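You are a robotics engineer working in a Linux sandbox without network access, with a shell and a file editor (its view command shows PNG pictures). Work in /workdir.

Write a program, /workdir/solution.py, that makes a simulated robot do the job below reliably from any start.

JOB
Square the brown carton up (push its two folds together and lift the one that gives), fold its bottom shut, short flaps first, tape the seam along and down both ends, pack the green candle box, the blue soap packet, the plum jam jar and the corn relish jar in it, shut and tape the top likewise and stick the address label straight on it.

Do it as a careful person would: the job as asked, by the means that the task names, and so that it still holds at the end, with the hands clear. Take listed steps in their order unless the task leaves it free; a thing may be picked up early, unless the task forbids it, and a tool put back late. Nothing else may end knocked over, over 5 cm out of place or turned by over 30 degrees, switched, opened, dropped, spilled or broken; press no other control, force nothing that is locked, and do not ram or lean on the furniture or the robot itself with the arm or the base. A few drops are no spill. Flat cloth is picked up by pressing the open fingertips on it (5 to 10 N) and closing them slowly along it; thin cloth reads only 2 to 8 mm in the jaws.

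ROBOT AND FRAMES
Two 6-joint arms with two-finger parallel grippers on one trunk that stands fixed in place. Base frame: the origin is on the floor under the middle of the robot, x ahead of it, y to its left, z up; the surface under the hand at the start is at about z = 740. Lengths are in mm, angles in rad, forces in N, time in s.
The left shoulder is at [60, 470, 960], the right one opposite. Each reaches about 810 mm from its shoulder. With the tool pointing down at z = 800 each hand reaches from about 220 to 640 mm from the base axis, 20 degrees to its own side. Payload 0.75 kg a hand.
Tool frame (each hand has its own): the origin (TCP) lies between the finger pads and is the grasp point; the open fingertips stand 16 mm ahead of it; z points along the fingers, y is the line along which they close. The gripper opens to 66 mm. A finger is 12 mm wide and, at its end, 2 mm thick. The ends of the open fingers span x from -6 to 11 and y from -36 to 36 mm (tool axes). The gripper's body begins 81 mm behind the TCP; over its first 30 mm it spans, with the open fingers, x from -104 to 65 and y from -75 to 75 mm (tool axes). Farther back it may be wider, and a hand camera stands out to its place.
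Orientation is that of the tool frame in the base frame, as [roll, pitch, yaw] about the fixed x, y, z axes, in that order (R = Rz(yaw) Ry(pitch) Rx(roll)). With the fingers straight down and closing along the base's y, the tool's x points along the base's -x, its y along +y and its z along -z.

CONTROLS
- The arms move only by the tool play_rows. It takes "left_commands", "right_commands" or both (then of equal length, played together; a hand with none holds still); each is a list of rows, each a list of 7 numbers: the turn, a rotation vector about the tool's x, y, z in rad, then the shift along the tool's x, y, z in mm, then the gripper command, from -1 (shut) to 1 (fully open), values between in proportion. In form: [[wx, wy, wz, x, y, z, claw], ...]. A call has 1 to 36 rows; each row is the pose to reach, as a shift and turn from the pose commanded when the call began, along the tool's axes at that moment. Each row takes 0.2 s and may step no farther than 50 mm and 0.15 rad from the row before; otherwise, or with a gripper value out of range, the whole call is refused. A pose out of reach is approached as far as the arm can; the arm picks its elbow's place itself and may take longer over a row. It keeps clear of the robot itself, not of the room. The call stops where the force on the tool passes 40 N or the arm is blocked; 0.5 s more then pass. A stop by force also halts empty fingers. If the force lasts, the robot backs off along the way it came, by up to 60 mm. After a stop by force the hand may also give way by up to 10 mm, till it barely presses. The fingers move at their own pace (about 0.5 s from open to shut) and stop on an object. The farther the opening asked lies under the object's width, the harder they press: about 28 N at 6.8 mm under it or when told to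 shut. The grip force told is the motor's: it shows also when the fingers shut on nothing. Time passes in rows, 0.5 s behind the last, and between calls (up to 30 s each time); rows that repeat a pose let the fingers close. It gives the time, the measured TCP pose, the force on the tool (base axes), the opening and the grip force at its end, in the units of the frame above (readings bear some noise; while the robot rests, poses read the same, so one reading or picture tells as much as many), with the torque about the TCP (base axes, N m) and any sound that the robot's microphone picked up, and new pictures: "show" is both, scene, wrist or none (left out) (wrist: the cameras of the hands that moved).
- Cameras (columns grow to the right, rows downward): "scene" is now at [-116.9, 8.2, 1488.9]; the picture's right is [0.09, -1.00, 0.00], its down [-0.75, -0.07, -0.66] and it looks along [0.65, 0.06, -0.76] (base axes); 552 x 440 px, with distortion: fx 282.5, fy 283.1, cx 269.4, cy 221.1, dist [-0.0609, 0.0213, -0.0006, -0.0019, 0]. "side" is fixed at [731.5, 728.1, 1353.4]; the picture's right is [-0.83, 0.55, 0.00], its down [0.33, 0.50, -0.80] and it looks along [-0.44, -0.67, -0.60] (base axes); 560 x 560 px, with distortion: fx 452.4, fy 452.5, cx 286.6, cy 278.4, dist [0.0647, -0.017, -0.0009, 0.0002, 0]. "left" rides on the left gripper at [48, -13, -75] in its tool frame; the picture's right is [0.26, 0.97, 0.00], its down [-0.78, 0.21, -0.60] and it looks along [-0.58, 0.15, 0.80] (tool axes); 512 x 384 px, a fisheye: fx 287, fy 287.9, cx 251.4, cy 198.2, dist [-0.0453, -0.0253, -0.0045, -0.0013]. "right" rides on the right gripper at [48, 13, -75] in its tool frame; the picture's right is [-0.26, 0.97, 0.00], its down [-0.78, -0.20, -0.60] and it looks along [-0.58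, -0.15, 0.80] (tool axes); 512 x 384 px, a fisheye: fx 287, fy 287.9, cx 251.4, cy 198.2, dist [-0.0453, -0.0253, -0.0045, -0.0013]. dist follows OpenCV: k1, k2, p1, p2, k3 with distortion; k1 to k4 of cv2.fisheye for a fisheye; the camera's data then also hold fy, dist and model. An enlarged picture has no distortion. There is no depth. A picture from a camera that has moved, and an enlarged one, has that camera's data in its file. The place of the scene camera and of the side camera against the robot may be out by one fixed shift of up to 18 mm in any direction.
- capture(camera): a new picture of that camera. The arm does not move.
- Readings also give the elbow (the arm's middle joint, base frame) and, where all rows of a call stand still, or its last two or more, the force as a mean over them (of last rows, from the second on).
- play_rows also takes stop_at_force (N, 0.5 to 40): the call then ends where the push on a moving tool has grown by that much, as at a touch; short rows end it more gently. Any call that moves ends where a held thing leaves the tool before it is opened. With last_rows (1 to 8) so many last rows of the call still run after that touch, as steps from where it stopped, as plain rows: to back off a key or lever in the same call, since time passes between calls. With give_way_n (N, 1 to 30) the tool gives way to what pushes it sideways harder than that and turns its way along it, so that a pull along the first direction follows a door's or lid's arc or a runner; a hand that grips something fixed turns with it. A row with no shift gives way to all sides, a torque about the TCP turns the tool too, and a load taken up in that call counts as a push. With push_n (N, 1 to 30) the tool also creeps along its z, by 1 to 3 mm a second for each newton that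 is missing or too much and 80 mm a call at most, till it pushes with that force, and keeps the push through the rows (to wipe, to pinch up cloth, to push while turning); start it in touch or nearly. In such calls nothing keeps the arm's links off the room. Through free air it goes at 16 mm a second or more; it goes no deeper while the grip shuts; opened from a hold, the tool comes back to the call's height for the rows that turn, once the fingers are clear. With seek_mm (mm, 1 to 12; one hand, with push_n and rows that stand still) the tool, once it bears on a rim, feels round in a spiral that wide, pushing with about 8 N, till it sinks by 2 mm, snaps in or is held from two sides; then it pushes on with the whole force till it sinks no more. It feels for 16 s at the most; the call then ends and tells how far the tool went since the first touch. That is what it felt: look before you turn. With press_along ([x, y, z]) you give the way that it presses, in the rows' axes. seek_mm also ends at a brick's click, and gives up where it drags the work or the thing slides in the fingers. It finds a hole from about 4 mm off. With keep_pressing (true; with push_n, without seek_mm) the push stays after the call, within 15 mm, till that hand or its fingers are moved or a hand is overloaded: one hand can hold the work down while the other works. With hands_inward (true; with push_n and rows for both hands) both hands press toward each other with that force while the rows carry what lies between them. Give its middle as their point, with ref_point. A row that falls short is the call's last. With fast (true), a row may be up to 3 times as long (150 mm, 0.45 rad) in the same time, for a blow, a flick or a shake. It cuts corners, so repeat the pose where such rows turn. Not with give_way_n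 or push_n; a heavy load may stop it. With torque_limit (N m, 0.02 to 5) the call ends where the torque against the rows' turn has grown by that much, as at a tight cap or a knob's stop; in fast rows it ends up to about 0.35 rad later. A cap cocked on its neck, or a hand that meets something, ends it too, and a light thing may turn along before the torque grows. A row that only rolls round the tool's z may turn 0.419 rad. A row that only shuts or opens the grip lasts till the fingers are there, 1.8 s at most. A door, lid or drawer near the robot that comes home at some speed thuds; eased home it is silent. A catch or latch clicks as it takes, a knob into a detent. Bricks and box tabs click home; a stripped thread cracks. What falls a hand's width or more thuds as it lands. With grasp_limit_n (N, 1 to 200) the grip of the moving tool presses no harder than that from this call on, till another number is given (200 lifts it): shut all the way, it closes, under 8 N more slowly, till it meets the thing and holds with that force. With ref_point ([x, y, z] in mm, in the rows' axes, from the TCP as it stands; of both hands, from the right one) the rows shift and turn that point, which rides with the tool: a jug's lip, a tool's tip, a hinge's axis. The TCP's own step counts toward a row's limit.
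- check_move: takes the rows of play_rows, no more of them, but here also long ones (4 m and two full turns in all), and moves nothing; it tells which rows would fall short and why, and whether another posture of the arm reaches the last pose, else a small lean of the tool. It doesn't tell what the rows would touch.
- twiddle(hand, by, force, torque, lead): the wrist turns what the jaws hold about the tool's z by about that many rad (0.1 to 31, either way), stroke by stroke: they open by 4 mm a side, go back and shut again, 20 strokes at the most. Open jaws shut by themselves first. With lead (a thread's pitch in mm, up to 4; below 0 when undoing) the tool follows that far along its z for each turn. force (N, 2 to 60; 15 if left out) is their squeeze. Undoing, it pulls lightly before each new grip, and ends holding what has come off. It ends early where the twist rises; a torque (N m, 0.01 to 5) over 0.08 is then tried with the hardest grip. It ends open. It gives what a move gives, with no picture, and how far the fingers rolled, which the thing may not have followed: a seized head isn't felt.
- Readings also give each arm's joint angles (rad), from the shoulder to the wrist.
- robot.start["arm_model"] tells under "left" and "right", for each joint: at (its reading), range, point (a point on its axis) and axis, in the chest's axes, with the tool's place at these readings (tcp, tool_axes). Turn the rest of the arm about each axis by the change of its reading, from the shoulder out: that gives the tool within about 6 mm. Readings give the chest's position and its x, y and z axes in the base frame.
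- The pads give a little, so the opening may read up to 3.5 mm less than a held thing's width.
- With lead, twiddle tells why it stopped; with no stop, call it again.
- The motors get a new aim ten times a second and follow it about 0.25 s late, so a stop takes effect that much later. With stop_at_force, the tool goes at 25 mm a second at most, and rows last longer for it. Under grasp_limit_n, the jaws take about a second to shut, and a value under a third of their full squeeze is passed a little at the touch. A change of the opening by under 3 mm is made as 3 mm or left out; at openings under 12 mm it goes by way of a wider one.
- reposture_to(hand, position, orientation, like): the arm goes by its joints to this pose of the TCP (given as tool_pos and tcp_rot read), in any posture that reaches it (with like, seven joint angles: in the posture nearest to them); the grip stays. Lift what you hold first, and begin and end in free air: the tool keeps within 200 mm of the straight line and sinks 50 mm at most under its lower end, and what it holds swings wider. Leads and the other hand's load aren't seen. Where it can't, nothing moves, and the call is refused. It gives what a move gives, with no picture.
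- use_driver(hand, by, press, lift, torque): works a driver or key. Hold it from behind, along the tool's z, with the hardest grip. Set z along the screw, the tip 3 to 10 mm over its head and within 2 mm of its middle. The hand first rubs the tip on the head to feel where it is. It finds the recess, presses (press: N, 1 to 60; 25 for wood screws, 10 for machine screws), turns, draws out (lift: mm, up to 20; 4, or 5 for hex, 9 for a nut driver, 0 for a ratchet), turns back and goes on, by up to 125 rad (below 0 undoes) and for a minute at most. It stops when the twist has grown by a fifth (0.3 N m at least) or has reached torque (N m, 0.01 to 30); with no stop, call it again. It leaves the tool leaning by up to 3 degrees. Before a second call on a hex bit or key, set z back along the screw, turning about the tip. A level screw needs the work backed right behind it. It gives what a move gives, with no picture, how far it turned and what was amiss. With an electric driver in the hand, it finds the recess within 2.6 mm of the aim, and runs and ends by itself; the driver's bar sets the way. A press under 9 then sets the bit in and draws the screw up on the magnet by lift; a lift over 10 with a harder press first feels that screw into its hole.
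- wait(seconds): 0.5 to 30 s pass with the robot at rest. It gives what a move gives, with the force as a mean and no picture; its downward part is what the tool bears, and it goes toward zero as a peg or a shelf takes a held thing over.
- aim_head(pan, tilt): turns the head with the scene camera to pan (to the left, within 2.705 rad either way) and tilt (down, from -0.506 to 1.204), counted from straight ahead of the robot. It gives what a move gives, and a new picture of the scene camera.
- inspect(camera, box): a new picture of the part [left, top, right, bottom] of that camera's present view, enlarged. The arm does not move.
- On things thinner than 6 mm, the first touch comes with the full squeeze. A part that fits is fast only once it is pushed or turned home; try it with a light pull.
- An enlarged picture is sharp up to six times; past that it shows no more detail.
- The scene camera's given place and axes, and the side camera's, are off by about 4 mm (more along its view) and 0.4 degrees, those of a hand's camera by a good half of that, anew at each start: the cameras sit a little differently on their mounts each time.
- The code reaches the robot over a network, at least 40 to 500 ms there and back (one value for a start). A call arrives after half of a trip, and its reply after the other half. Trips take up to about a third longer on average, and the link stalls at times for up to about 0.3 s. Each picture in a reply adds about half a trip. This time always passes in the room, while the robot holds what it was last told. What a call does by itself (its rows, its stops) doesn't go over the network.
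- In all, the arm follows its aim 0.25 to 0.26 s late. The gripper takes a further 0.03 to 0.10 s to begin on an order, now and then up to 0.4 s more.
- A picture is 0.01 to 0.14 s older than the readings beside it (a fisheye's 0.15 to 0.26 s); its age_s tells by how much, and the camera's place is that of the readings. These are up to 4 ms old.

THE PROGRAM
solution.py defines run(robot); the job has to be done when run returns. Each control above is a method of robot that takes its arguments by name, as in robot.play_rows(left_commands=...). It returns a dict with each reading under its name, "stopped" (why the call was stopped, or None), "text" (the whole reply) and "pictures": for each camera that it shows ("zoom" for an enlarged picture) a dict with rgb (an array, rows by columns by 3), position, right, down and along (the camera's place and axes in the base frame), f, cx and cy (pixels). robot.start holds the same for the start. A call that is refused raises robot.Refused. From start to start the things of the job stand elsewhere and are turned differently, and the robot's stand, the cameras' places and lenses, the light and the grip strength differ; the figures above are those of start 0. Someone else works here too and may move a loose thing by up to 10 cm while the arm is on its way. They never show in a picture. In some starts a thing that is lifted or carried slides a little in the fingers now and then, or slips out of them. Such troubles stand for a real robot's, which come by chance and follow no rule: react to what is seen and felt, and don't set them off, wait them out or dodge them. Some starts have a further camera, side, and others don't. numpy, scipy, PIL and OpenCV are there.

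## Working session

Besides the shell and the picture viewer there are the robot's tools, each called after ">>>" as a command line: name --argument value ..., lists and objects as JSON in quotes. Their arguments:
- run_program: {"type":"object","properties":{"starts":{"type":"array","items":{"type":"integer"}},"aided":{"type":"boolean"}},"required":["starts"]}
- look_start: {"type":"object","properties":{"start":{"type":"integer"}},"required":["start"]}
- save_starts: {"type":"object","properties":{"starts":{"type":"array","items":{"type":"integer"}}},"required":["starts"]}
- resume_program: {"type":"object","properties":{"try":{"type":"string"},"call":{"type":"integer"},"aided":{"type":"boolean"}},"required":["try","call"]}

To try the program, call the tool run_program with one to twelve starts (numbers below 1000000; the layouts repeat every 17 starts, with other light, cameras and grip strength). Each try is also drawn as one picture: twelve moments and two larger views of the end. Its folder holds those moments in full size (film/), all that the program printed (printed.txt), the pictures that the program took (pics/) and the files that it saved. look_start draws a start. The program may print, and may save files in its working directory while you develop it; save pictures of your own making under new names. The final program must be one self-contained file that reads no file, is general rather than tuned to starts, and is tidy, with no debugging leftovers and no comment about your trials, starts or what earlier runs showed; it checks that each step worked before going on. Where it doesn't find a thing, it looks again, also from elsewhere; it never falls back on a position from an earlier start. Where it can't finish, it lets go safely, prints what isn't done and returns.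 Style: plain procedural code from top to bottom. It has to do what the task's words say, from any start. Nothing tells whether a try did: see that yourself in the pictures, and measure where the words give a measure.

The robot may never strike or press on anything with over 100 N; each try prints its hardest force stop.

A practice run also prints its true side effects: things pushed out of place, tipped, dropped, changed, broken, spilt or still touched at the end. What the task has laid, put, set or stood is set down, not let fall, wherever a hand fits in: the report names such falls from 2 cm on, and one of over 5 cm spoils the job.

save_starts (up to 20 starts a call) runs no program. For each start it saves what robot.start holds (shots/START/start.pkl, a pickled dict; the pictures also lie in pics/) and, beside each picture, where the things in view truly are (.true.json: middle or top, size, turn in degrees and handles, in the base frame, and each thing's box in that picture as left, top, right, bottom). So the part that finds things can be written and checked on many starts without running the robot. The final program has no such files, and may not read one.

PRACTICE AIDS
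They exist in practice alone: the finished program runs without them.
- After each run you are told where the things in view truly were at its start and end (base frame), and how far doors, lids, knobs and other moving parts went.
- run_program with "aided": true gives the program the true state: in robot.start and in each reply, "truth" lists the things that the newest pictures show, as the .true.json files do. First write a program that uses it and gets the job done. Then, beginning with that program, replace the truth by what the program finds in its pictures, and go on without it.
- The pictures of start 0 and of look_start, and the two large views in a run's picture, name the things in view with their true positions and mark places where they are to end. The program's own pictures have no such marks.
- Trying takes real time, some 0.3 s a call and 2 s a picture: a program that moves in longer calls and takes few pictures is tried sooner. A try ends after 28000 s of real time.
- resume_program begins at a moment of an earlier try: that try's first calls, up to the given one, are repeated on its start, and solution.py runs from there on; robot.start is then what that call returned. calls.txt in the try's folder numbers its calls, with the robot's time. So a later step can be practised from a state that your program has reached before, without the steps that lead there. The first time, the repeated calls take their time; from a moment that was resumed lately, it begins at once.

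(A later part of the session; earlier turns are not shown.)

View /workdir/tmp/m.png

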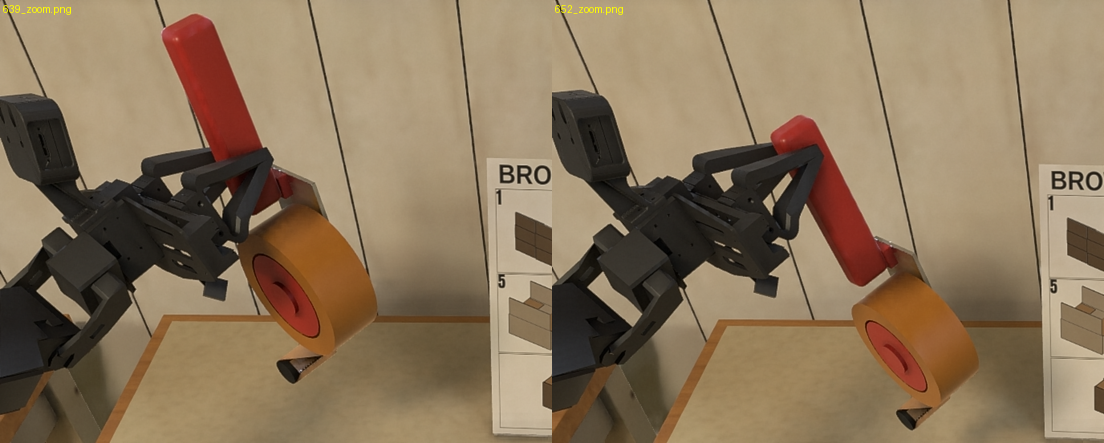

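```bash
cd /workdir && ls -la && wc -l *.py
```

```text
total 420
drwxr-xr-x   8 agent agent   4096 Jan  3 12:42 .
drwxr-xr-x  22 root  root    4096 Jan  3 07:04 ..
-rw-r--r--   1 agent agent  21239 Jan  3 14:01 core.py
-rw-r--r--   1 agent agent   8990 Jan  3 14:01 dev.py
-rw-r--r--   1 agent agent   4742 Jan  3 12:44 dry.py
-rw-r--r--   1 agent agent      0 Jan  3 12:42 dry_more.py
-rw-r--r--   1 agent agent   2026 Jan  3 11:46 final.py
-rw-r--r--   1 agent agent  94923 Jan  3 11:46 final_solution.py
-rw-r--r--   1 agent agent  19395 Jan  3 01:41 lib2.py
-rw-r--r--   1 agent agent  11143 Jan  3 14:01 look1.py
-rw-r--r--   1 agent agent   1171 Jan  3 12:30 mk.py
-rw-r--r--   1 agent agent   2295 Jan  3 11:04 model.py
drwxr-xr-x   6 agent agent   4096 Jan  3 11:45 old
drwxr-xr-x   2 agent agent   4096 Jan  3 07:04 pics
drwxr-xr-x 161 agent agent   4096 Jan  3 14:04 runs
drwxr-xr-x  19 agent agent   4096 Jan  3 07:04 shots
-rw-r--r--   1 agent agent  12845 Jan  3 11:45 sight.py
-rw-r--r--   1 agent agent 108277 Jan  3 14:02 solution.py
-rw-r--r--   1 agent agent    225 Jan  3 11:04 stages.txt
drwxr-xr-x   3 agent agent   4096 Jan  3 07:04 start0
drwxr-xr-x   2 agent agent   4096 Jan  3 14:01 tmp
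-rw-r--r--   1 agent agent   1432 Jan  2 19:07 vis.py
-rw-r--r--   1 agent agent  19223 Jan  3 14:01 work1.py
-rw-r--r--   1 agent agent  11884 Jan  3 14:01 work2.py
-rw-r--r--   1 agent agent  10257 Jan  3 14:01 work3.py
-rw-r--r--   1 agent agent   6087 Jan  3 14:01 work4.py
-rw-r--r--   1 agent agent   4035 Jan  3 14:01 work5.py
   545 core.py
   120 dev.py
    67 dry.py
     0 dry_more.py
    23 final.py
  2170 final_solution.py
   324 lib2.py
   243 look1.py
    17 mk.py
    58 model.py
   253 sight.py
  2378 solution.py
    26 vis.py
   435 work1.py
   277 work2.py
   213 work3.py
   118 work4.py
   114 work5.py
  7381 total
```

```bash
cd /workdir && cat core.py
```

```text
"""Make up a carton, pack it, tape it shut and label it.

Lengths are in mm and angles in degrees; only joint angles are in rad.
A key is what a hand is to reach: (position, axes, opening of the jaws).
"""
import cv2
import numpy as np
from scipy.spatial.transform import Rotation

HANDS = ('left', 'right')
SIDE = {'left': 1.0, 'right': -1.0}
X, Y, Z = np.eye(3)
TABLE = 740.0
OPEN = 66.0
LIMITS = np.array([[-3.0, 3.0], [-1.78, 1.19], [0.07, 3.07],
                   [-3.0, 3.0], [-1.80, 2.16], [-3.0, 3.0]])
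ELBOW = np.array([59.55, 0.0, 300.0])
UPPER_ARM, FOREARM, HAND = np.linalg.norm(ELBOW), 300.0, 199.7
CRANK = np.arctan2(ELBOW[0], ELBOW[2])
STIFFNESS = np.array([150, 265, 265, 60, 90, 22])  # N m per rad

LINK = {}   # the robot and its last reply
ARM = {}    # for each hand: its aim, its command and what it carries
WORLD = {}  # what has been seen


class Trouble(Exception):
    """A step did not work."""


# ---------------------------------------------------------------- geometry

def sind(a):
    return np.sin(np.radians(a))


def cosd(a):
    return np.cos(np.radians(a))


def unit(v):
    return np.asarray(v, float) / np.linalg.norm(v)


def turn(axis, degrees):
    return Rotation.from_rotvec(unit(axis) * np.radians(degrees)).as_matrix()


def about_z(rad):
    c, s = np.cos(rad), np.sin(rad)
    return np.array([[c, -s, 0], [s, c, 0], [0, 0, 1.0]])


def about_y(rad):
    c, s = np.cos(rad), np.sin(rad)
    return np.array([[c, 0, s], [0, 1.0, 0], [-s, 0, c]])


def rotvec(R):
    return Rotation.from_matrix(R).as_rotvec()


def angle_between(A, B):
    return np.degrees(np.arccos(np.clip((np.trace(A.T @ B) - 1) / 2, -1, 1)))


def heading(yaw):
    return np.array([cosd(yaw), sind(yaw), 0.0])


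def yaw_of(v):
    return np.degrees(np.arctan2(v[1], v[0]))


def axes(z, y):
    """Tool axes with the fingers along z, closing as nearly as can be along y."""
    z = unit(z)
    y = unit(y - z * (y @ z))
    return np.column_stack([np.cross(y, z), y, z])


def leaning(toward, lean, flip=1):
    """Fingers down, tips leaning one way and side by side; flip=1 turns the camera that way."""
    return axes(toward * sind(lean) - Z * cosd(lean), flip * np.cross(toward, Z))


def tips_at(point, R, opening, finger=0):
    """The key that puts one fingertip (finger=1 or -1, along y) or their middle at a point."""
    return point - R @ [2, finger * (opening / 2 + 1), 16], R, opening


def shifted(key, shift, opening=None):
    return key[0] + shift, key[1], key[2] if opening is None else opening


def blend(a, b, t):
    R = a[1] @ Rotation.from_rotvec(rotvec(a[1].T @ b[1]) * t).as_matrix()
    return a[0] + (b[0] - a[0]) * t, R, b[2]


def divide(paths, step, bend):
    """Cut paths that are played together into steps of at most that length and angle."""
    out = {h: [] for h in paths}
    for i in range(1, len(next(iter(paths.values())))):
        size = max(max(np.linalg.norm(p[i][0] - p[i - 1][0]) / step,
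                       angle_between(p[i][1], p[i - 1][1]) / bend) for p in paths.values())
        n = max(1, int(np.ceil(size - 1e-6)))
        for h, p in paths.items():
            out[h] += [blend(p[i - 1], p[i], (j + 1) / n) for j in range(n)]
    return out


# -------------------------------------------------------------- kinematics

def shoulder(hand):
    return np.array([60.0, 470.0 * SIDE[hand], 960.0])


def forward(hand, q):
    s = -SIDE[hand]
    waist = about_z(s * q[0])
    fore = waist @ about_y(q[1] + q[2])
    R = fore @ about_z(s * q[3]) @ about_y(q[4]) @ about_z(s * q[5])
    return shoulder(hand) + waist @ about_y(q[1]) @ ELBOW + FOREARM * fore[:, 2] + HAND * R[:, 2], R


def joint_margin(q):
    return min((q - LIMITS[:, 0]).min(), (LIMITS[:, 1] - q).min())


def postures(hand, position, R):
    """The joint angles, within their ranges, that give this pose."""
    s = -SIDE[hand]
    w = position - HAND * R[:, 2] - shoulder(hand)
    d = np.linalg.norm(w)
    if not 60 < d < UPPER_ARM + FOREARM - 1:
        return []
    waist = np.arctan2(w[1], w[0])
    pitch = np.arctan2(np.hypot(w[0], w[1]), w[2])
    upper = pitch - CRANK - np.arccos((UPPER_ARM**2 + d * d - FOREARM**2) / (2 * UPPER_ARM * d))
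    fore = pitch + np.arccos((FOREARM**2 + d * d - UPPER_ARM**2) / (2 * FOREARM * d))
    M = (about_z(waist) @ about_y(fore)).T @ R
    found = [np.array([s * waist, upper, fore - upper, s * np.arctan2(k * M[1, 2], k * M[0, 2]),
                       k * np.arccos(np.clip(M[2, 2], -1, 1)),
                       s * np.arctan2(k * M[2, 1], -k * M[2, 0])]) for k in (1, -1)]
    return [q for q in found if joint_margin(q) > 0]


def inverse(hand, position, R, near):
    return min(postures(hand, position, R), key=lambda q: np.abs(q - near).sum(), default=None)


def levers(hand, q):
    """How many metres the TCP moves for a radian of each joint."""
    return np.array([forward(hand, q + d)[0] for d in np.eye(6) / 1000]) - forward(hand, q)[0]


def softness(q):
    """How far each joint trails its command through friction, and how far it sags."""
    reach = UPPER_ARM * np.sin(q[1] + CRANK) + FOREARM * np.sin(q[1] + q[2])
    return (np.array([4, 11 + 0.021 * reach, 9.5, 4, 6, 4]) / 1000,
            np.array([0, 0.07 * (reach - 235), 0, 0, 3, 0]) / 1000)


# ---------------------------------------------------------------- readings

def joints(hand):
    return np.delete(np.array(LINK['reply'][hand + '_joint angles'], float), 2) + ARM[hand]['offset']


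def reading(hand):
    reply = LINK['reply']
    return (np.array(reply[hand + '_tool_pos'], float),
            Rotation.from_euler('xyz', reply[hand + '_tcp_rot']).as_matrix())


def pose(hand):
    """Where the hand truly is: its reading, put right for the joints' offsets."""
    (position, R), true = reading(hand), forward(hand, joints(hand))
    read = forward(hand, joints(hand) - ARM[hand]['offset'])
    return position + true[0] - read[0], true[1] @ read[1].T @ R


def gap(hand):
    return LINK['reply'][hand + '_finger_gap']


def aim(hand):
    return ARM[hand]['aim']


def lag(hand, direction):
    """How far the hand stays behind its aim: a measure of how hard it presses."""
    return (aim(hand)[0] - pose(hand)[0]) @ direction


def push(hand, direction):
    return -np.array(LINK['reply'][hand + '_contact_force']) @ direction


def give(hand, direction):
    """How many mm the hand gives way to a newton."""
    return 1000 * np.sum((levers(hand, ARM[hand]['q']) @ direction)**2 / STIFFNESS)


def read_posture(hand):
    q = inverse(hand, *pose(hand), joints(hand))
    return joints(hand) if q is None else q


# ------------------------------------------------------------------ motion

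def adopt(hand):
    """Take the measured pose for the commanded one, as the robot does after a stop."""
    arm, q = ARM[hand], read_posture(hand)
    friction, sag = softness(q)
    arm.update(command=reading(hand), aim=(*pose(hand), arm['aim'][2]), q=q, target=q + arm['bias'],
               slack=np.clip((sag - arm['bias']) / friction, -1, 1))


def connect(robot):
    LINK.update(robot=robot, reply=robot.start)
    for hand in HANDS:
        ARM[hand] = {'aim': (None, None, OPEN), 'bias': np.zeros(6), 'offset': np.zeros(6),
                     'friction': np.array([1, 1, 0.8, 1, 0.9, 1]), 'load': None, 'force': np.zeros(3)}
        adopt(hand)


def commands_for(hand, keys):
    """Commands that lead the soft joints through the keys, and the arm's state after them."""
    arm = dict(ARM[hand])
    out = [(*arm['command'], arm['aim'][2])]
    for position, R, opening in keys:
        q = inverse(hand, position, R, arm['q'])
        if q is None or np.abs(q - arm['q']).max() > 0.7:
            raise Trouble(f'the {hand} hand cannot reach {position.round()}')
        target = q + arm['bias']
        slack = np.clip(arm['slack'] + (target - arm['target']) / 0.001, -1, 1)
        arm.update(q=q, target=target, slack=slack, aim=(position, R, opening))
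        friction, sag = softness(q)
        strain = levers(hand, q) @ arm['force'] / STIFFNESS if arm['force'].any() else 0
        lead = arm['friction'] * friction * slack - sag + strain
        out.append((*forward(hand, target - arm['offset'] + lead), opening))
    return out, arm


def play(keys, step=25.0, bend=6.0, **options):
    """Move through {hand: [key, ...]}, by at most step mm and bend degrees a row."""
    count = max(len(k) for k in keys.values())
    wanted = divide({h: [aim(h), *k, *[k[-1]] * (count - len(k))] for h, k in keys.items()},
                    step, bend)
    planned = {h: commands_for(h, k) for h, k in wanted.items()}
    path = divide({h: p[0] for h, p in planned.items()}, 49.0, 8.45)
    total = len(next(iter(path.values())))
    size = int(np.ceil(total / np.ceil(total / 36)))
    ARM.update({h: p[1] for h, p in planned.items()})
    for first in range(0, total, size):
        rows = {}
        for h in path:
            p0, R0 = ARM[h]['command']
            part = path[h][first:first + size]
            rows[h + '_commands'] = [[*map(float, (*rotvec(R0.T @ R), *R0.T @ (p - p0))),
                                      float(np.clip(w / 33 - 1, -1, 1))] for p, R, w in part]
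            ARM[h]['command'] = part[-1][:2]
        reply = LINK['reply'] = LINK['robot'].play_rows(**rows, **options)
        LINK['heard'] = LINK.get('heard', '') + ''.join(
            line for line in reply['text'].split('\n') if 'heard' in line)
        short = [h for h in path if h + ' hand out of reach' in reply['text']]
        for h in path if reply['stopped'] else short:
            adopt(h)
        if short:
            raise Trouble(f'the {short[0]} hand fell short')
        if reply['stopped']:
            if 'held thing' not in reply['stopped'] or any(ARM[h]['load'] is not None for h in path):
                raise Trouble(reply['stopped'])
            row = first + int(reply['stopped'].split('row ')[1].split()[0].strip(':')) - 1
            return play({h: k[row * len(k) // total:] for h, k in wanted.items()},
                        step, bend, **options)


def move(hand, *keys, **options):
    play({hand: keys}, **options)


def nudge(hand, shift, opening=None, **options):
    move(hand, shifted(aim(hand), shift, opening), **options)


def withdraw(hand, distance, **options):
    nudge(hand, -distance * aim(hand)[1][:, 2], **options)


def jaws(hand, opening, **options):
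    move(hand, *[shifted(aim(hand), 0, opening)] * 3, **options)


def settle(*hands):
    """Correct the joints until the hands stand where they are aimed.

    What a joint is off after it has turned back is half put down to its friction.
    """
    before = {h: ARM[h]['slack'] for h in hands}
    for _ in range(3):
        off = [h for h in hands if np.linalg.norm(pose(h)[0] - aim(h)[0]) > 1.6
               or angle_between(pose(h)[1], aim(h)[1]) > 1.2]
        if not off:
            return
        for hand in off:
            arm, error = ARM[hand], ARM[hand]['q'] - read_posture(hand)
            error[np.abs(error) < 0.0015] = 0
            share, before[hand] = np.where(arm['slack'] * before[hand] < 0, 0.5, 0.05), arm['slack']
            bias = np.clip(arm['bias'] + (1 - share) * error, -0.04, 0.04)
            arm.update(friction=np.clip(arm['friction'] + share * error * arm['slack'] / softness(arm['q'])[0], 0.4, 1.5),
                       bias=bias, target=arm['q'] + bias, slack=np.where(error, np.sign(error), arm['slack']))
        play({h: [aim(h)] for h in off})


def rest(hand):
    """Aim at where the hand is, so that the joints' friction holds it there."""
    command = ARM[hand]['command']
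    adopt(hand)
    ARM[hand].update(command=command, slack=np.zeros(6))
    move(hand, aim(hand))


def feel(directions, reach, step=3.0):
    """Step along {hand: direction} until each hand meets something; say whether they did."""
    def effort(hand):
        return np.array([lag(hand, directions[hand]) / 3.5, push(hand, directions[hand]) / 7])

    least = {h: effort(h) for h in directions}
    for _ in range(int(reach / step)):
        play({h: [shifted(aim(h), step * directions[h])] for h in least})
        least = {h: np.minimum(e, effort(h)) for h, e in least.items()}
        for hand in [h for h, e in least.items() if (effort(h) - e).sum() > 1.5]:
            del least[hand]
            rest(hand)
        if not least:
            break
    return not least


def bear(hand, force, direction=-Z):
    """Press with that many newtons, also through the moves that follow, until ease is called."""
    for _ in range(6):
        lack = force - push(hand, direction)
        if abs(lack) < 2.5:
            return
        ARM[hand]['force'] = np.clip(ARM[hand]['force'] @ direction + 0.8 * lack, -20, force + 12) * direction
        move(hand, aim(hand))


def ease(*hands):
    for hand in hands:
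        ARM[hand]['force'] = np.zeros(3)


# ---------------------------------------------------------------- planning

def block(centre, size, R=np.eye(3)):
    return np.asarray(centre, float), np.asarray(size, float) / 2, R


def distance_to_block(points, thing):
    centre, half, R = thing
    d = np.abs((points - centre) @ R) - half
    return np.linalg.norm(np.maximum(d, 0), axis=-1) + np.minimum(d.max(-1), 0)


ROOM = {'table': block([500, 0, TABLE - 100], [2000, 3000, 200]),
        'stand': block([-5, 0, 790], [400, 1400, 116])}


def hand_balls(opening):
    """Balls (x, y, z, radius) that stand for the hand, in tool axes."""
    finger = ((-3, 2, 13, 3), (8, 2, 13, 3), (-5, 4, 0, 6), (9, 4, 0, 6), (-10, 7, -20, 8),
              (11, 7, -20, 8), (-17, 13, -42, 10), (13, 13, -42, 10), (0, 12, -62, 16))
    balls = [(x, s * (opening / 2 + y), z, r) for s in (1, -1) for x, y, z, r in finger]
    balls += [(x, s * y, -87, 14) for s in (1, -1) for x in (-10, 10) for y in (12, 37, 62)]
    balls += [(49, 0, -75, 16), (-45, 0, -110, 15), (-76, 0, -103, 25), (-100, 0, -103, 25),
              (0, 0, -122, 33), (0, 0, -160, 33), (0, 0, -200, 33)]
    return np.array(balls, float)


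def arm_balls(hand, Q, opening):
    """Centres and radii of the balls that stand for the arm and its load in the postures Q."""
    Q, s = np.atleast_2d(Q), -SIDE[hand]
    upper = Rotation.from_euler('ZY', np.c_[s * Q[:, 0], Q[:, 1]])
    fore = Rotation.from_euler('ZY', np.c_[s * Q[:, 0], Q[:, 1] + Q[:, 2]])
    R = (fore * Rotation.from_euler('ZYZ', np.c_[s * Q[:, 3], Q[:, 4], s * Q[:, 5]])).as_matrix()
    elbow = (shoulder(hand) + upper.apply(ELBOW))[:, None]
    wrist = elbow + fore.apply(FOREARM * Z)[:, None]
    balls = hand_balls(opening)
    if ARM[hand]['load'] is not None:
        balls = np.vstack([balls, ARM[hand]['load']])
    t = np.arange(1, 7)[None, :, None] / 6
    centres = [wrist + np.einsum('nij,mj->nmi', R, balls[:, :3] + HAND * Z),
               wrist + (elbow - wrist) * t, elbow + (shoulder(hand) - elbow) * t[:, :3]]
    return np.concatenate(centres, 1), np.r_[balls[:, 3], 40, 40, 28, 28, 30, 40, 35, 35, 35]


def clearances(hand, Q, opening, skip=()):
    """For each thing, how far the arm keeps from it in each of the postures Q."""
    centres, radii = arm_balls(hand, Q, opening)
    out = {}
    for name, thing in {**ROOM, **WORLD['blocks']}.items():
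        if name not in skip:
            out[name] = (distance_to_block(centres, thing) - radii).min(1)
    if 'arm' not in skip:
        other = HANDS[hand == 'left']
        theirs, their_radii = arm_balls(other, ARM[other]['q'], aim(other)[2])
        d = np.linalg.norm(centres[:, :, None] - theirs, axis=3) - radii[:, None] - their_radii
        out['arm'] = d.min((1, 2)) - 10
    return out


def clearance(hand, Q, opening, skip=()):
    return np.array(list(clearances(hand, Q, opening, skip).values()))


def trace(hand, keys, q):
    """The postures along the keys from q on, or None where the arm cannot follow."""
    out = [q]
    for position, R, _ in divide({hand: keys}, 30, 7)[hand]:
        q = inverse(hand, position, R, out[-1])
        if q is None or np.abs(q - out[-1]).max() > 0.6:
            return None
        out.append(q)
    return np.array(out)


def rate(hand, options, skip=('carton', 'arm'), held=False):
    """Of some lists of keys, the one with most to spare: its marks, number and first posture.

    With held, the arm has to begin in the kind of posture that it has now.
    """
    found = [(-1000, None, None)]
    for i, keys in enumerate(options):
        for q in postures(hand, *keys[0][:2]):
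            change = np.abs(q - ARM[hand]['q'])
            Q = None if held and change[3:].max() > 1.5 else trace(hand, keys, q)
            if Q is None:
                continue
            room = clearances(hand, Q, max(k[2] for k in keys), skip)
            room['table'] = 2.5 * room['table'] + 15
            room = np.min(list(room.values()))
            spare = min(0.2, *map(joint_margin, Q))
            bent = min(0.35, np.abs(Q[:, 4]).min(), 1.5 * (Q[:, 2].min() - CRANK))
            found.append((50 * spare + 30 * bent + min(room, 15) - 0.25 * change.sum() - 0.1 * i, i, q))
    return max(found, key=lambda f: f[0])


def choose(hand, options, skip=('carton', 'arm'), held=False):
    _, number, q = rate(hand, options, skip, held)
    if q is None:
        raise Trouble(f'the {hand} hand cannot reach {options[0][0][0].round()}')
    return number, q


def room_along(hand, keys, thing):
    """How far the arm keeps from a thing along the keys."""
    Q = trace(hand, keys, choose(hand, [keys])[1])
    return clearances(hand, Q, max(k[2] for k in keys))[thing].min()


def joint_line(a, b):
    """Postures from a to b; while the wrist is nearly straight, it is the only joint to move."""
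    nodes = [a, b]
    if a[4] * b[4] < 0 or abs(a[4]) < 0.1:
        q = a if abs(a[4]) < 0.25 else a + (b - a) * a[4] / (a[4] - b[4])
        nodes[1:1] = [np.r_[q[:4], np.clip(end[4], -0.25, 0.25), q[5]] for end in (a, b)]
    line = np.vstack([np.linspace(p, q, int(max(*np.abs(q - p) / 0.07, np.abs(q - p)[:3].sum() / 0.1)) + 2)[1:]
                      for p, q in zip(nodes, nodes[1:])])
    return line[np.abs(line[:, 4]) > 0.001]


def free_way(hand, goal, opening):
    """Postures that lead round the things to the goal posture."""
    start, rng, best = ARM[hand]['q'], np.random.default_rng(0), None
    room_start, room_goal = clearance(hand, [start, goal], opening).T[:, :, None] - 2
    for i in range(500):
        spread = min(0.5, 0.1 + i / 300) * np.array([0.7, 0.6, 0.7, 1, 1, 1])
        vias = [np.clip(start + (goal - start) * t + rng.normal([0, -0.15, 0, 0, 0, 0], spread),
                        LIMITS[:, 0] + 0.1, LIMITS[:, 1] - 0.1)
                for t in ([], [0.5], [0.1, 0.9])[min(i, 1 + i % 2)]]
        nodes = [start, *vias, goal]
        path = np.vstack([joint_line(a, b) for a, b in zip(nodes, nodes[1:])])
        need = np.minimum(25, np.minimum(room_start + 60 * np.abs(path - start).max(1),
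                                         room_goal + 60 * np.abs(path - goal).max(1)))
        lack = max(0, (need - clearance(hand, path, opening)).max())
        twist = np.abs(np.diff(path[:, 3]))[np.abs(path[1:, 4]) < 0.2].sum()
        cost = len(path) + 20 * lack + 8 * twist
        if best is None or cost < best[0]:
            best = cost, lack, path
        if best[1] == 0 and (i == 0 or i > 40):
            break
    if best[1] > 15:
        raise Trouble(f'no free way for the {hand} hand')
    return best[2]


def travel(hand, goal, opening, step=48):
    """Go round the things to the goal posture."""
    ARM[hand]['bias'] = np.zeros(6)
    for _ in range(5):
        path = free_way(hand, goal, max(opening, aim(hand)[2]))
        try:
            move(hand, *[(*forward(hand, q), opening) for q in path], step=step, bend=8)
        except Trouble as trouble:
            if 'fell short' not in str(trouble):
                raise
        if np.abs(joints(hand) - goal).max() < 0.3:
            return
        ARM[hand]['q'] = read_posture(hand)
    raise Trouble(f'the {hand} arm does not take the posture')


def approach(options, look, skip=('carton', 'arm')):
    """Bring each hand to the start of its best list of keys, look again, and return the lists.

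    options gives each hand a function that makes the lists from what was last seen.
    """
    for _ in range(4):
        picked = {}
        for hand, make in options.items():
            lists = make()
            picked[hand], q = choose(hand, lists, skip)
            travel(hand, q, lists[picked[hand]][0][2])
        look()
        keys = {hand: make()[picked[hand]] for hand, make in options.items()}
        if all(np.linalg.norm(k[0][0] - aim(h)[0]) < 18 and trace(h, k, ARM[h]['q']) is not None
               for h, k in keys.items()):
            play({h: k[:1] for h, k in keys.items()})
            settle(*keys)
            return keys
    raise Trouble('the work does not stay put')


def park(*hands):
    """Stand clear of the work and of the head camera's view."""
    for hand in hands:
        out = heading(15 * SIDE[hand])
        position = shoulder(hand) + 260 * out + 130 * Z
        q = max(postures(hand, position, leaning(out, 0, -1)), key=joint_margin)
        travel(hand, q, aim(hand)[2])
```

```bash
cd /workdir && cat work4.py work5.py
```

```text
# ------------------------------------------------------ the top and the label

LABEL_PLACE = -39.0  # across the carton


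def far_flap_keys(azimuth, lean, flip):
    """The shut left fingers fold the far flap and hold it on their own side of the seam."""
    R = slanting(azimuth, lean, flip)
    keys = [tips_at(on_short_flap(1, b, r, fold), R, 0)
            for fold, b, r in ((0, 0, 66), (25, 0, 62), (45, 5, 58), (70, 18, 56), (90, 28, 55), (102, 28, 55))]
    return [shifted(keys[0], 25 * box_axes()[0] + 8 * Z), *keys, shifted(keys[-1], 110 * Z + 10 * box_axes()[1])]


def shut_top():
    """The goods lie under the far flap, so that one is held until the back flap covers it."""
    keys = approach({'left': lambda: [far_flap_keys(azimuth, lean, flip) for azimuth in (215, 235)
                                      for lean in (35, 28) for flip in (1, -1)],
                     'right': lambda: [creasing_keys(-1, 0, 170, roll, flip)
                                       for roll in (0, 10, -10, -20) for flip in (1, -1)]}, look_at_carton)
    half = len(keys['right']) // 2 + 1
    play({h: k[1:7] for h, k in keys.items()}, step=6)
    set_box(folds=[-40, 95, -40, 92])
    note('short flaps'); peek()
    move('right', *keys['right'][7:half], step=6)
    move('right', *keys['right'][half:], step=10)
    back = approach({'right': lambda: [back_flap_keys(-45)]}, look_at_carton, ('carton',))['right']
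    move('right', *back[1:-5], step=7)
    set_box(folds=[-40, 90, 88, 92])
    note('back flap'); peek()
    move('left', keys['left'][-1], step=15)
    front = approach({'left': lambda: front_flap_options(-45)}, look_at_carton)['left']
    move('left', *front[1:], step=7)
    hold_seam(back[-5:])


def label_key(centre, yaw, slant, flip, tilt, opening):
    """The key that has the flat label by the right corner of its free end."""
    right, ahead = heading(yaw), heading(yaw + 90)
    R = axes((ahead * sind(slant) - right * cosd(slant)) * cosd(tilt) - Z * sind(tilt), flip * Z)
    return tips_at(centre - 43 * ahead + 16 * right, R, opening)


def labelling_keys(slant, tilt, flip):
    centre, yaw = WORLD['things']['address label']
    pinch, ahead = label_key(centre, yaw, slant, flip, tilt, 36), heading(yaw + 90)
    there = label_key(at(0, LABEL_PLACE, 0), yaw_of(WORLD['box']['u']) - 90, slant, flip, 4, 0)
    return [shifted(pinch, -45 * pinch[1][:, 2] * [1, 1, 0] - 15 * ahead), pinch, shifted(pinch, 10 * Z - 10 * ahead, 0),
            shifted(pinch, 40 * Z - 20 * ahead, 0), shifted(pinch, 130 * Z - 20 * ahead, 0),
            shifted(there, 110 * Z), shifted(there, 75 * Z), shifted(there, 10 * Z)]


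def pressing_options(places, opening):
    return [[shifted(key, up * Z) for key in (tips_at(at(*place), R, opening) for place in places) for up in (25, 0, 25)]
            for R in (slanting(-90, lean, flip) for lean in (15, 25, 35) for flip in (1, -1))]


def label_slip(centre, yaw):
    """See how the label, which droops from the fingers, is shifted and turned from where it should be."""
    def model(x):
        ends = np.cumsum([-57 * Y, *[28.5 * turn(X, -share * x[3]) @ Y for share in (0, 0.7, 1.1, 1.25)]], 0)
        strips = np.array([[end + 38 * s * X for end in ends[i:i + 2] for s in (1, -1)] for i in range(4)])
        return list(centre + [x[0], x[1], 0] + strips @ (turn(Z, yaw + x[2]) @ turn(Y, x[4])).T)

    picture = zoom(centre, 140)
    x, _, match = fit(picture, evidence(picture, like_paper(picture)), model, [0, 0, 0, 24, -4], [8, 8, 8, 6, 2],
                      (40, 30, 20, 12, 8, 5, 4, 4))
    log('   label in hand', x, round(match, 2))
    if match < 0.3:
        raise Trouble('the label is not in the fingers')
    return np.append(x[:2] - np.clip(x[:2], -5, 5), 0), x[2]


def check_label():
    picture, yaw = look_at_carton(), yaw_of(WORLD['box']['u']) - 90
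    up = (RIM['upright'] + 2 - TABLE - LOOKS['address label'][1]) * Z
    x, match, _ = locate(picture, 2 * like_paper(picture) - 1, lambda x: [thing_parts('address label', x)[0] + up],
                         [(*at(0, LABEL_PLACE, 0)[:2], yaw + more) for more in (0, -15, 15)], [30, 30, 15], 40)
    log('   label on top', where(np.r_[x[:2], 0])[:2], round(x[2] - yaw, 1), round(match, 2))
    if match < 0.5 or abs(x[2] - yaw) > 8:
        raise Trouble('the label is not straight on the carton')


def stick_label():
    """The right hand lays the label down from its far end on; the left one holds it and presses it on."""
    park('left')
    keys = approach({'right': lambda: [labelling_keys(slant, tilt, flip) for tilt in (10, 22, 30)
                                       for slant in (25, 10, 40, 2) for flip in (1, -1)]},
                    lambda: look_at('address label'), ('carton', 'arm', 'feeder'))['right']
    planned, yaw = at(0, LABEL_PLACE, 0), yaw_of(WORLD['box']['u'])
    move('right', keys[1], step=10)
    settle('right'); see_label('at')
    jaws('right', 0); note('shut')
    move('right', *keys[2:5], step=10)
    move('right', *keys[5:7], step=16)
    settle('right'); see_label('over')
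    shift, twist = label_slip(planned + 75 * Z, yaw - 90)
    look_at_carton()
    u, n = box_axes()
    R = turn(Z, yaw_of(u) - yaw - twist)
    laid = at(0, LABEL_PLACE, 0) + R @ (keys[7][0] - planned - shift), R @ keys[7][1], 0
    move('right', *[shifted(laid, (up - 10) * Z + up**2 / 170 * u) for up in (70, 55, 40, 25, 10)], step=6); see_label('up 10')
    places = [(a, LABEL_PLACE + b, 0) for a, b in ((28, 10), (-28, 10), (-28, -20), (28, -20))]
    press = approach({'left': lambda: pressing_options(places, 27)}, look_at_carton, ('carton',))['left']
    move('left', press[1], step=8)
    bear('left', 7); see_label('held')
    move('right', shifted(aim('right'), 8 * Z, 16), shifted(aim('right'), 8 * Z, 16))
    withdraw('right', 60, step=8); see_label('gone')
    park('right')
    for i in range(2, len(press) - 1, 3):
        ease('left')
        move('left', *press[i:i + 3], step=10)
        bear('left', 8)
    ease('left')
    withdraw('left', 80)
    park('left'); see_label('end')
    check_label()


# ------------------------------------------------------------ the whole job

def set_down():
    """Put what the left hand holds back where it was taken."""
    if not WORLD['held'] or gap('left') < 12:
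        return
    name, keys = WORLD['held']
    if name in GOODS:
        nudge('left', max(0, keys[1][0][2] + 200 - aim('left')[0][2]) * Z)
        travel('left', choose('left', [keys[:2]])[1], 0)
        move('left', shifted(keys[1], Z, 0), step=12)
        let_go(keys[1][2])
    else:
        (a, b, c), (u, n) = where(pose('left')[0] + pose('left')[1] @ WORLD['hold'][0]), box_axes()
        nudge('left', (c < 3 and abs(a) > 110) * np.sign(a) * max(0, 150 - abs(a)) * u)
        nudge('left', (a > 130) * max(0, 130 - b) * n)
        nudge('left', max(0, 50 - c) * Z)
        put_gun_back()
    set_thing(name, [*WORLD['things'][name][0][:2], WORLD['things'][name][1]])


def give_up_load():
    """What cannot be put back is lowered until something bears it."""
    if WORLD['held']:
        name, WORLD['held'], ARM['left']['load'] = WORLD['held'][0], None, None
        set_thing(name, [*WORLD['things'][name][0][:2], WORLD['things'][name][1]])
        if gap('left') > 12:
            feel({'left': -Z}, 400, 5)


def back_off(hand):
    if aim(hand)[2] == 0 and gap(hand) > 1:
        jaws(hand, min(OPEN, gap(hand) + 25))
    withdraw(hand, 30, step=10)
    nudge(hand, 50 * Z, step=15)


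def stand_back():
    """After a mishap, stop pressing, let go and take the hands clear, as far as that can be done."""
    ease(*HANDS)
    for act, *arguments in ((back_off, 'right'), *[(set_down,)] * 3, (give_up_load,), (back_off, 'left'),
                            (park, 'right'), (park, 'left')):
        try:
            act(*arguments)
        except Trouble as trouble:
            print(trouble)


def look_again():
    """Find the carton, in any of the states that a mishap may have left it in, and the loose things."""
    yaws = range(-45, 46, 15)
    set_box(**likeliest(zoom(WORLD['blocks']['carton'][0], 400), [{}, *WORLD['doubts']], yaws))
    look_at_carton(yaws, reach=200)
    look_at_goods()


def attempt(step, *arguments):
    """Each step can be begun again from what the cameras show."""
    WORLD['doubts'] = []
    for mishaps in range(4):
        try:
            if mishaps and 'station' in WORLD:
                look_again()
            return step(*arguments)
        except (Trouble, LINK['robot'].Refused) as trouble:
            print(f'{step.__name__}: {trouble}'); log_trouble(trouble)
            stand_back()
    raise Trouble('given up')


def seal():
    """Shut the long flaps and tape them, unless that is done; then look at the tape."""
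    if WORLD['taped'] != WORLD['box']['state']:
        if WORLD['box']['folds'][0] < 0:
            shut_top()
        else:
            fold_long_flaps()
        tape_seam()
    if not seam_taped():
        WORLD['taped'] = None
        raise Trouble('the tape does not cover the seam and both ends')
    look_at_goods()


def turn_top_up():
    if WORLD['box']['state'] == 'standing':
        clear_goods()
        if yaw_of(WORLD['box']['u']) > 39:
            turn_back()
        turn_over()


JOB = {'finding the things': [(survey,), (calibrate,)],
       'squaring the carton up': [(open_carton,)],
       'shutting and taping the bottom': [(fold_bottom_short_flaps,), (turn_for_taping,), (seal,)],
       'turning the carton over': [(turn_top_up,), (turn_for_taping,), (spread_flaps,)],
       **{f'packing the {name}': [(pack, name)] for name in PLACES},
       'shutting and taping the top': [(seal,)],
       'sticking the label on': [(stick_label,)]}


def run(robot):
    connect(robot)
    WORLD.update(blocks={}, things={}, held=None, taped=None)
    for done, steps in enumerate(JOB.values()):
        try:
            for step in steps:
                attempt(*step)
        except Trouble:
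            print('Not done:', ', '.join(list(JOB)[done:]))
            return
    print('The carton is packed, taped and labelled.')
```

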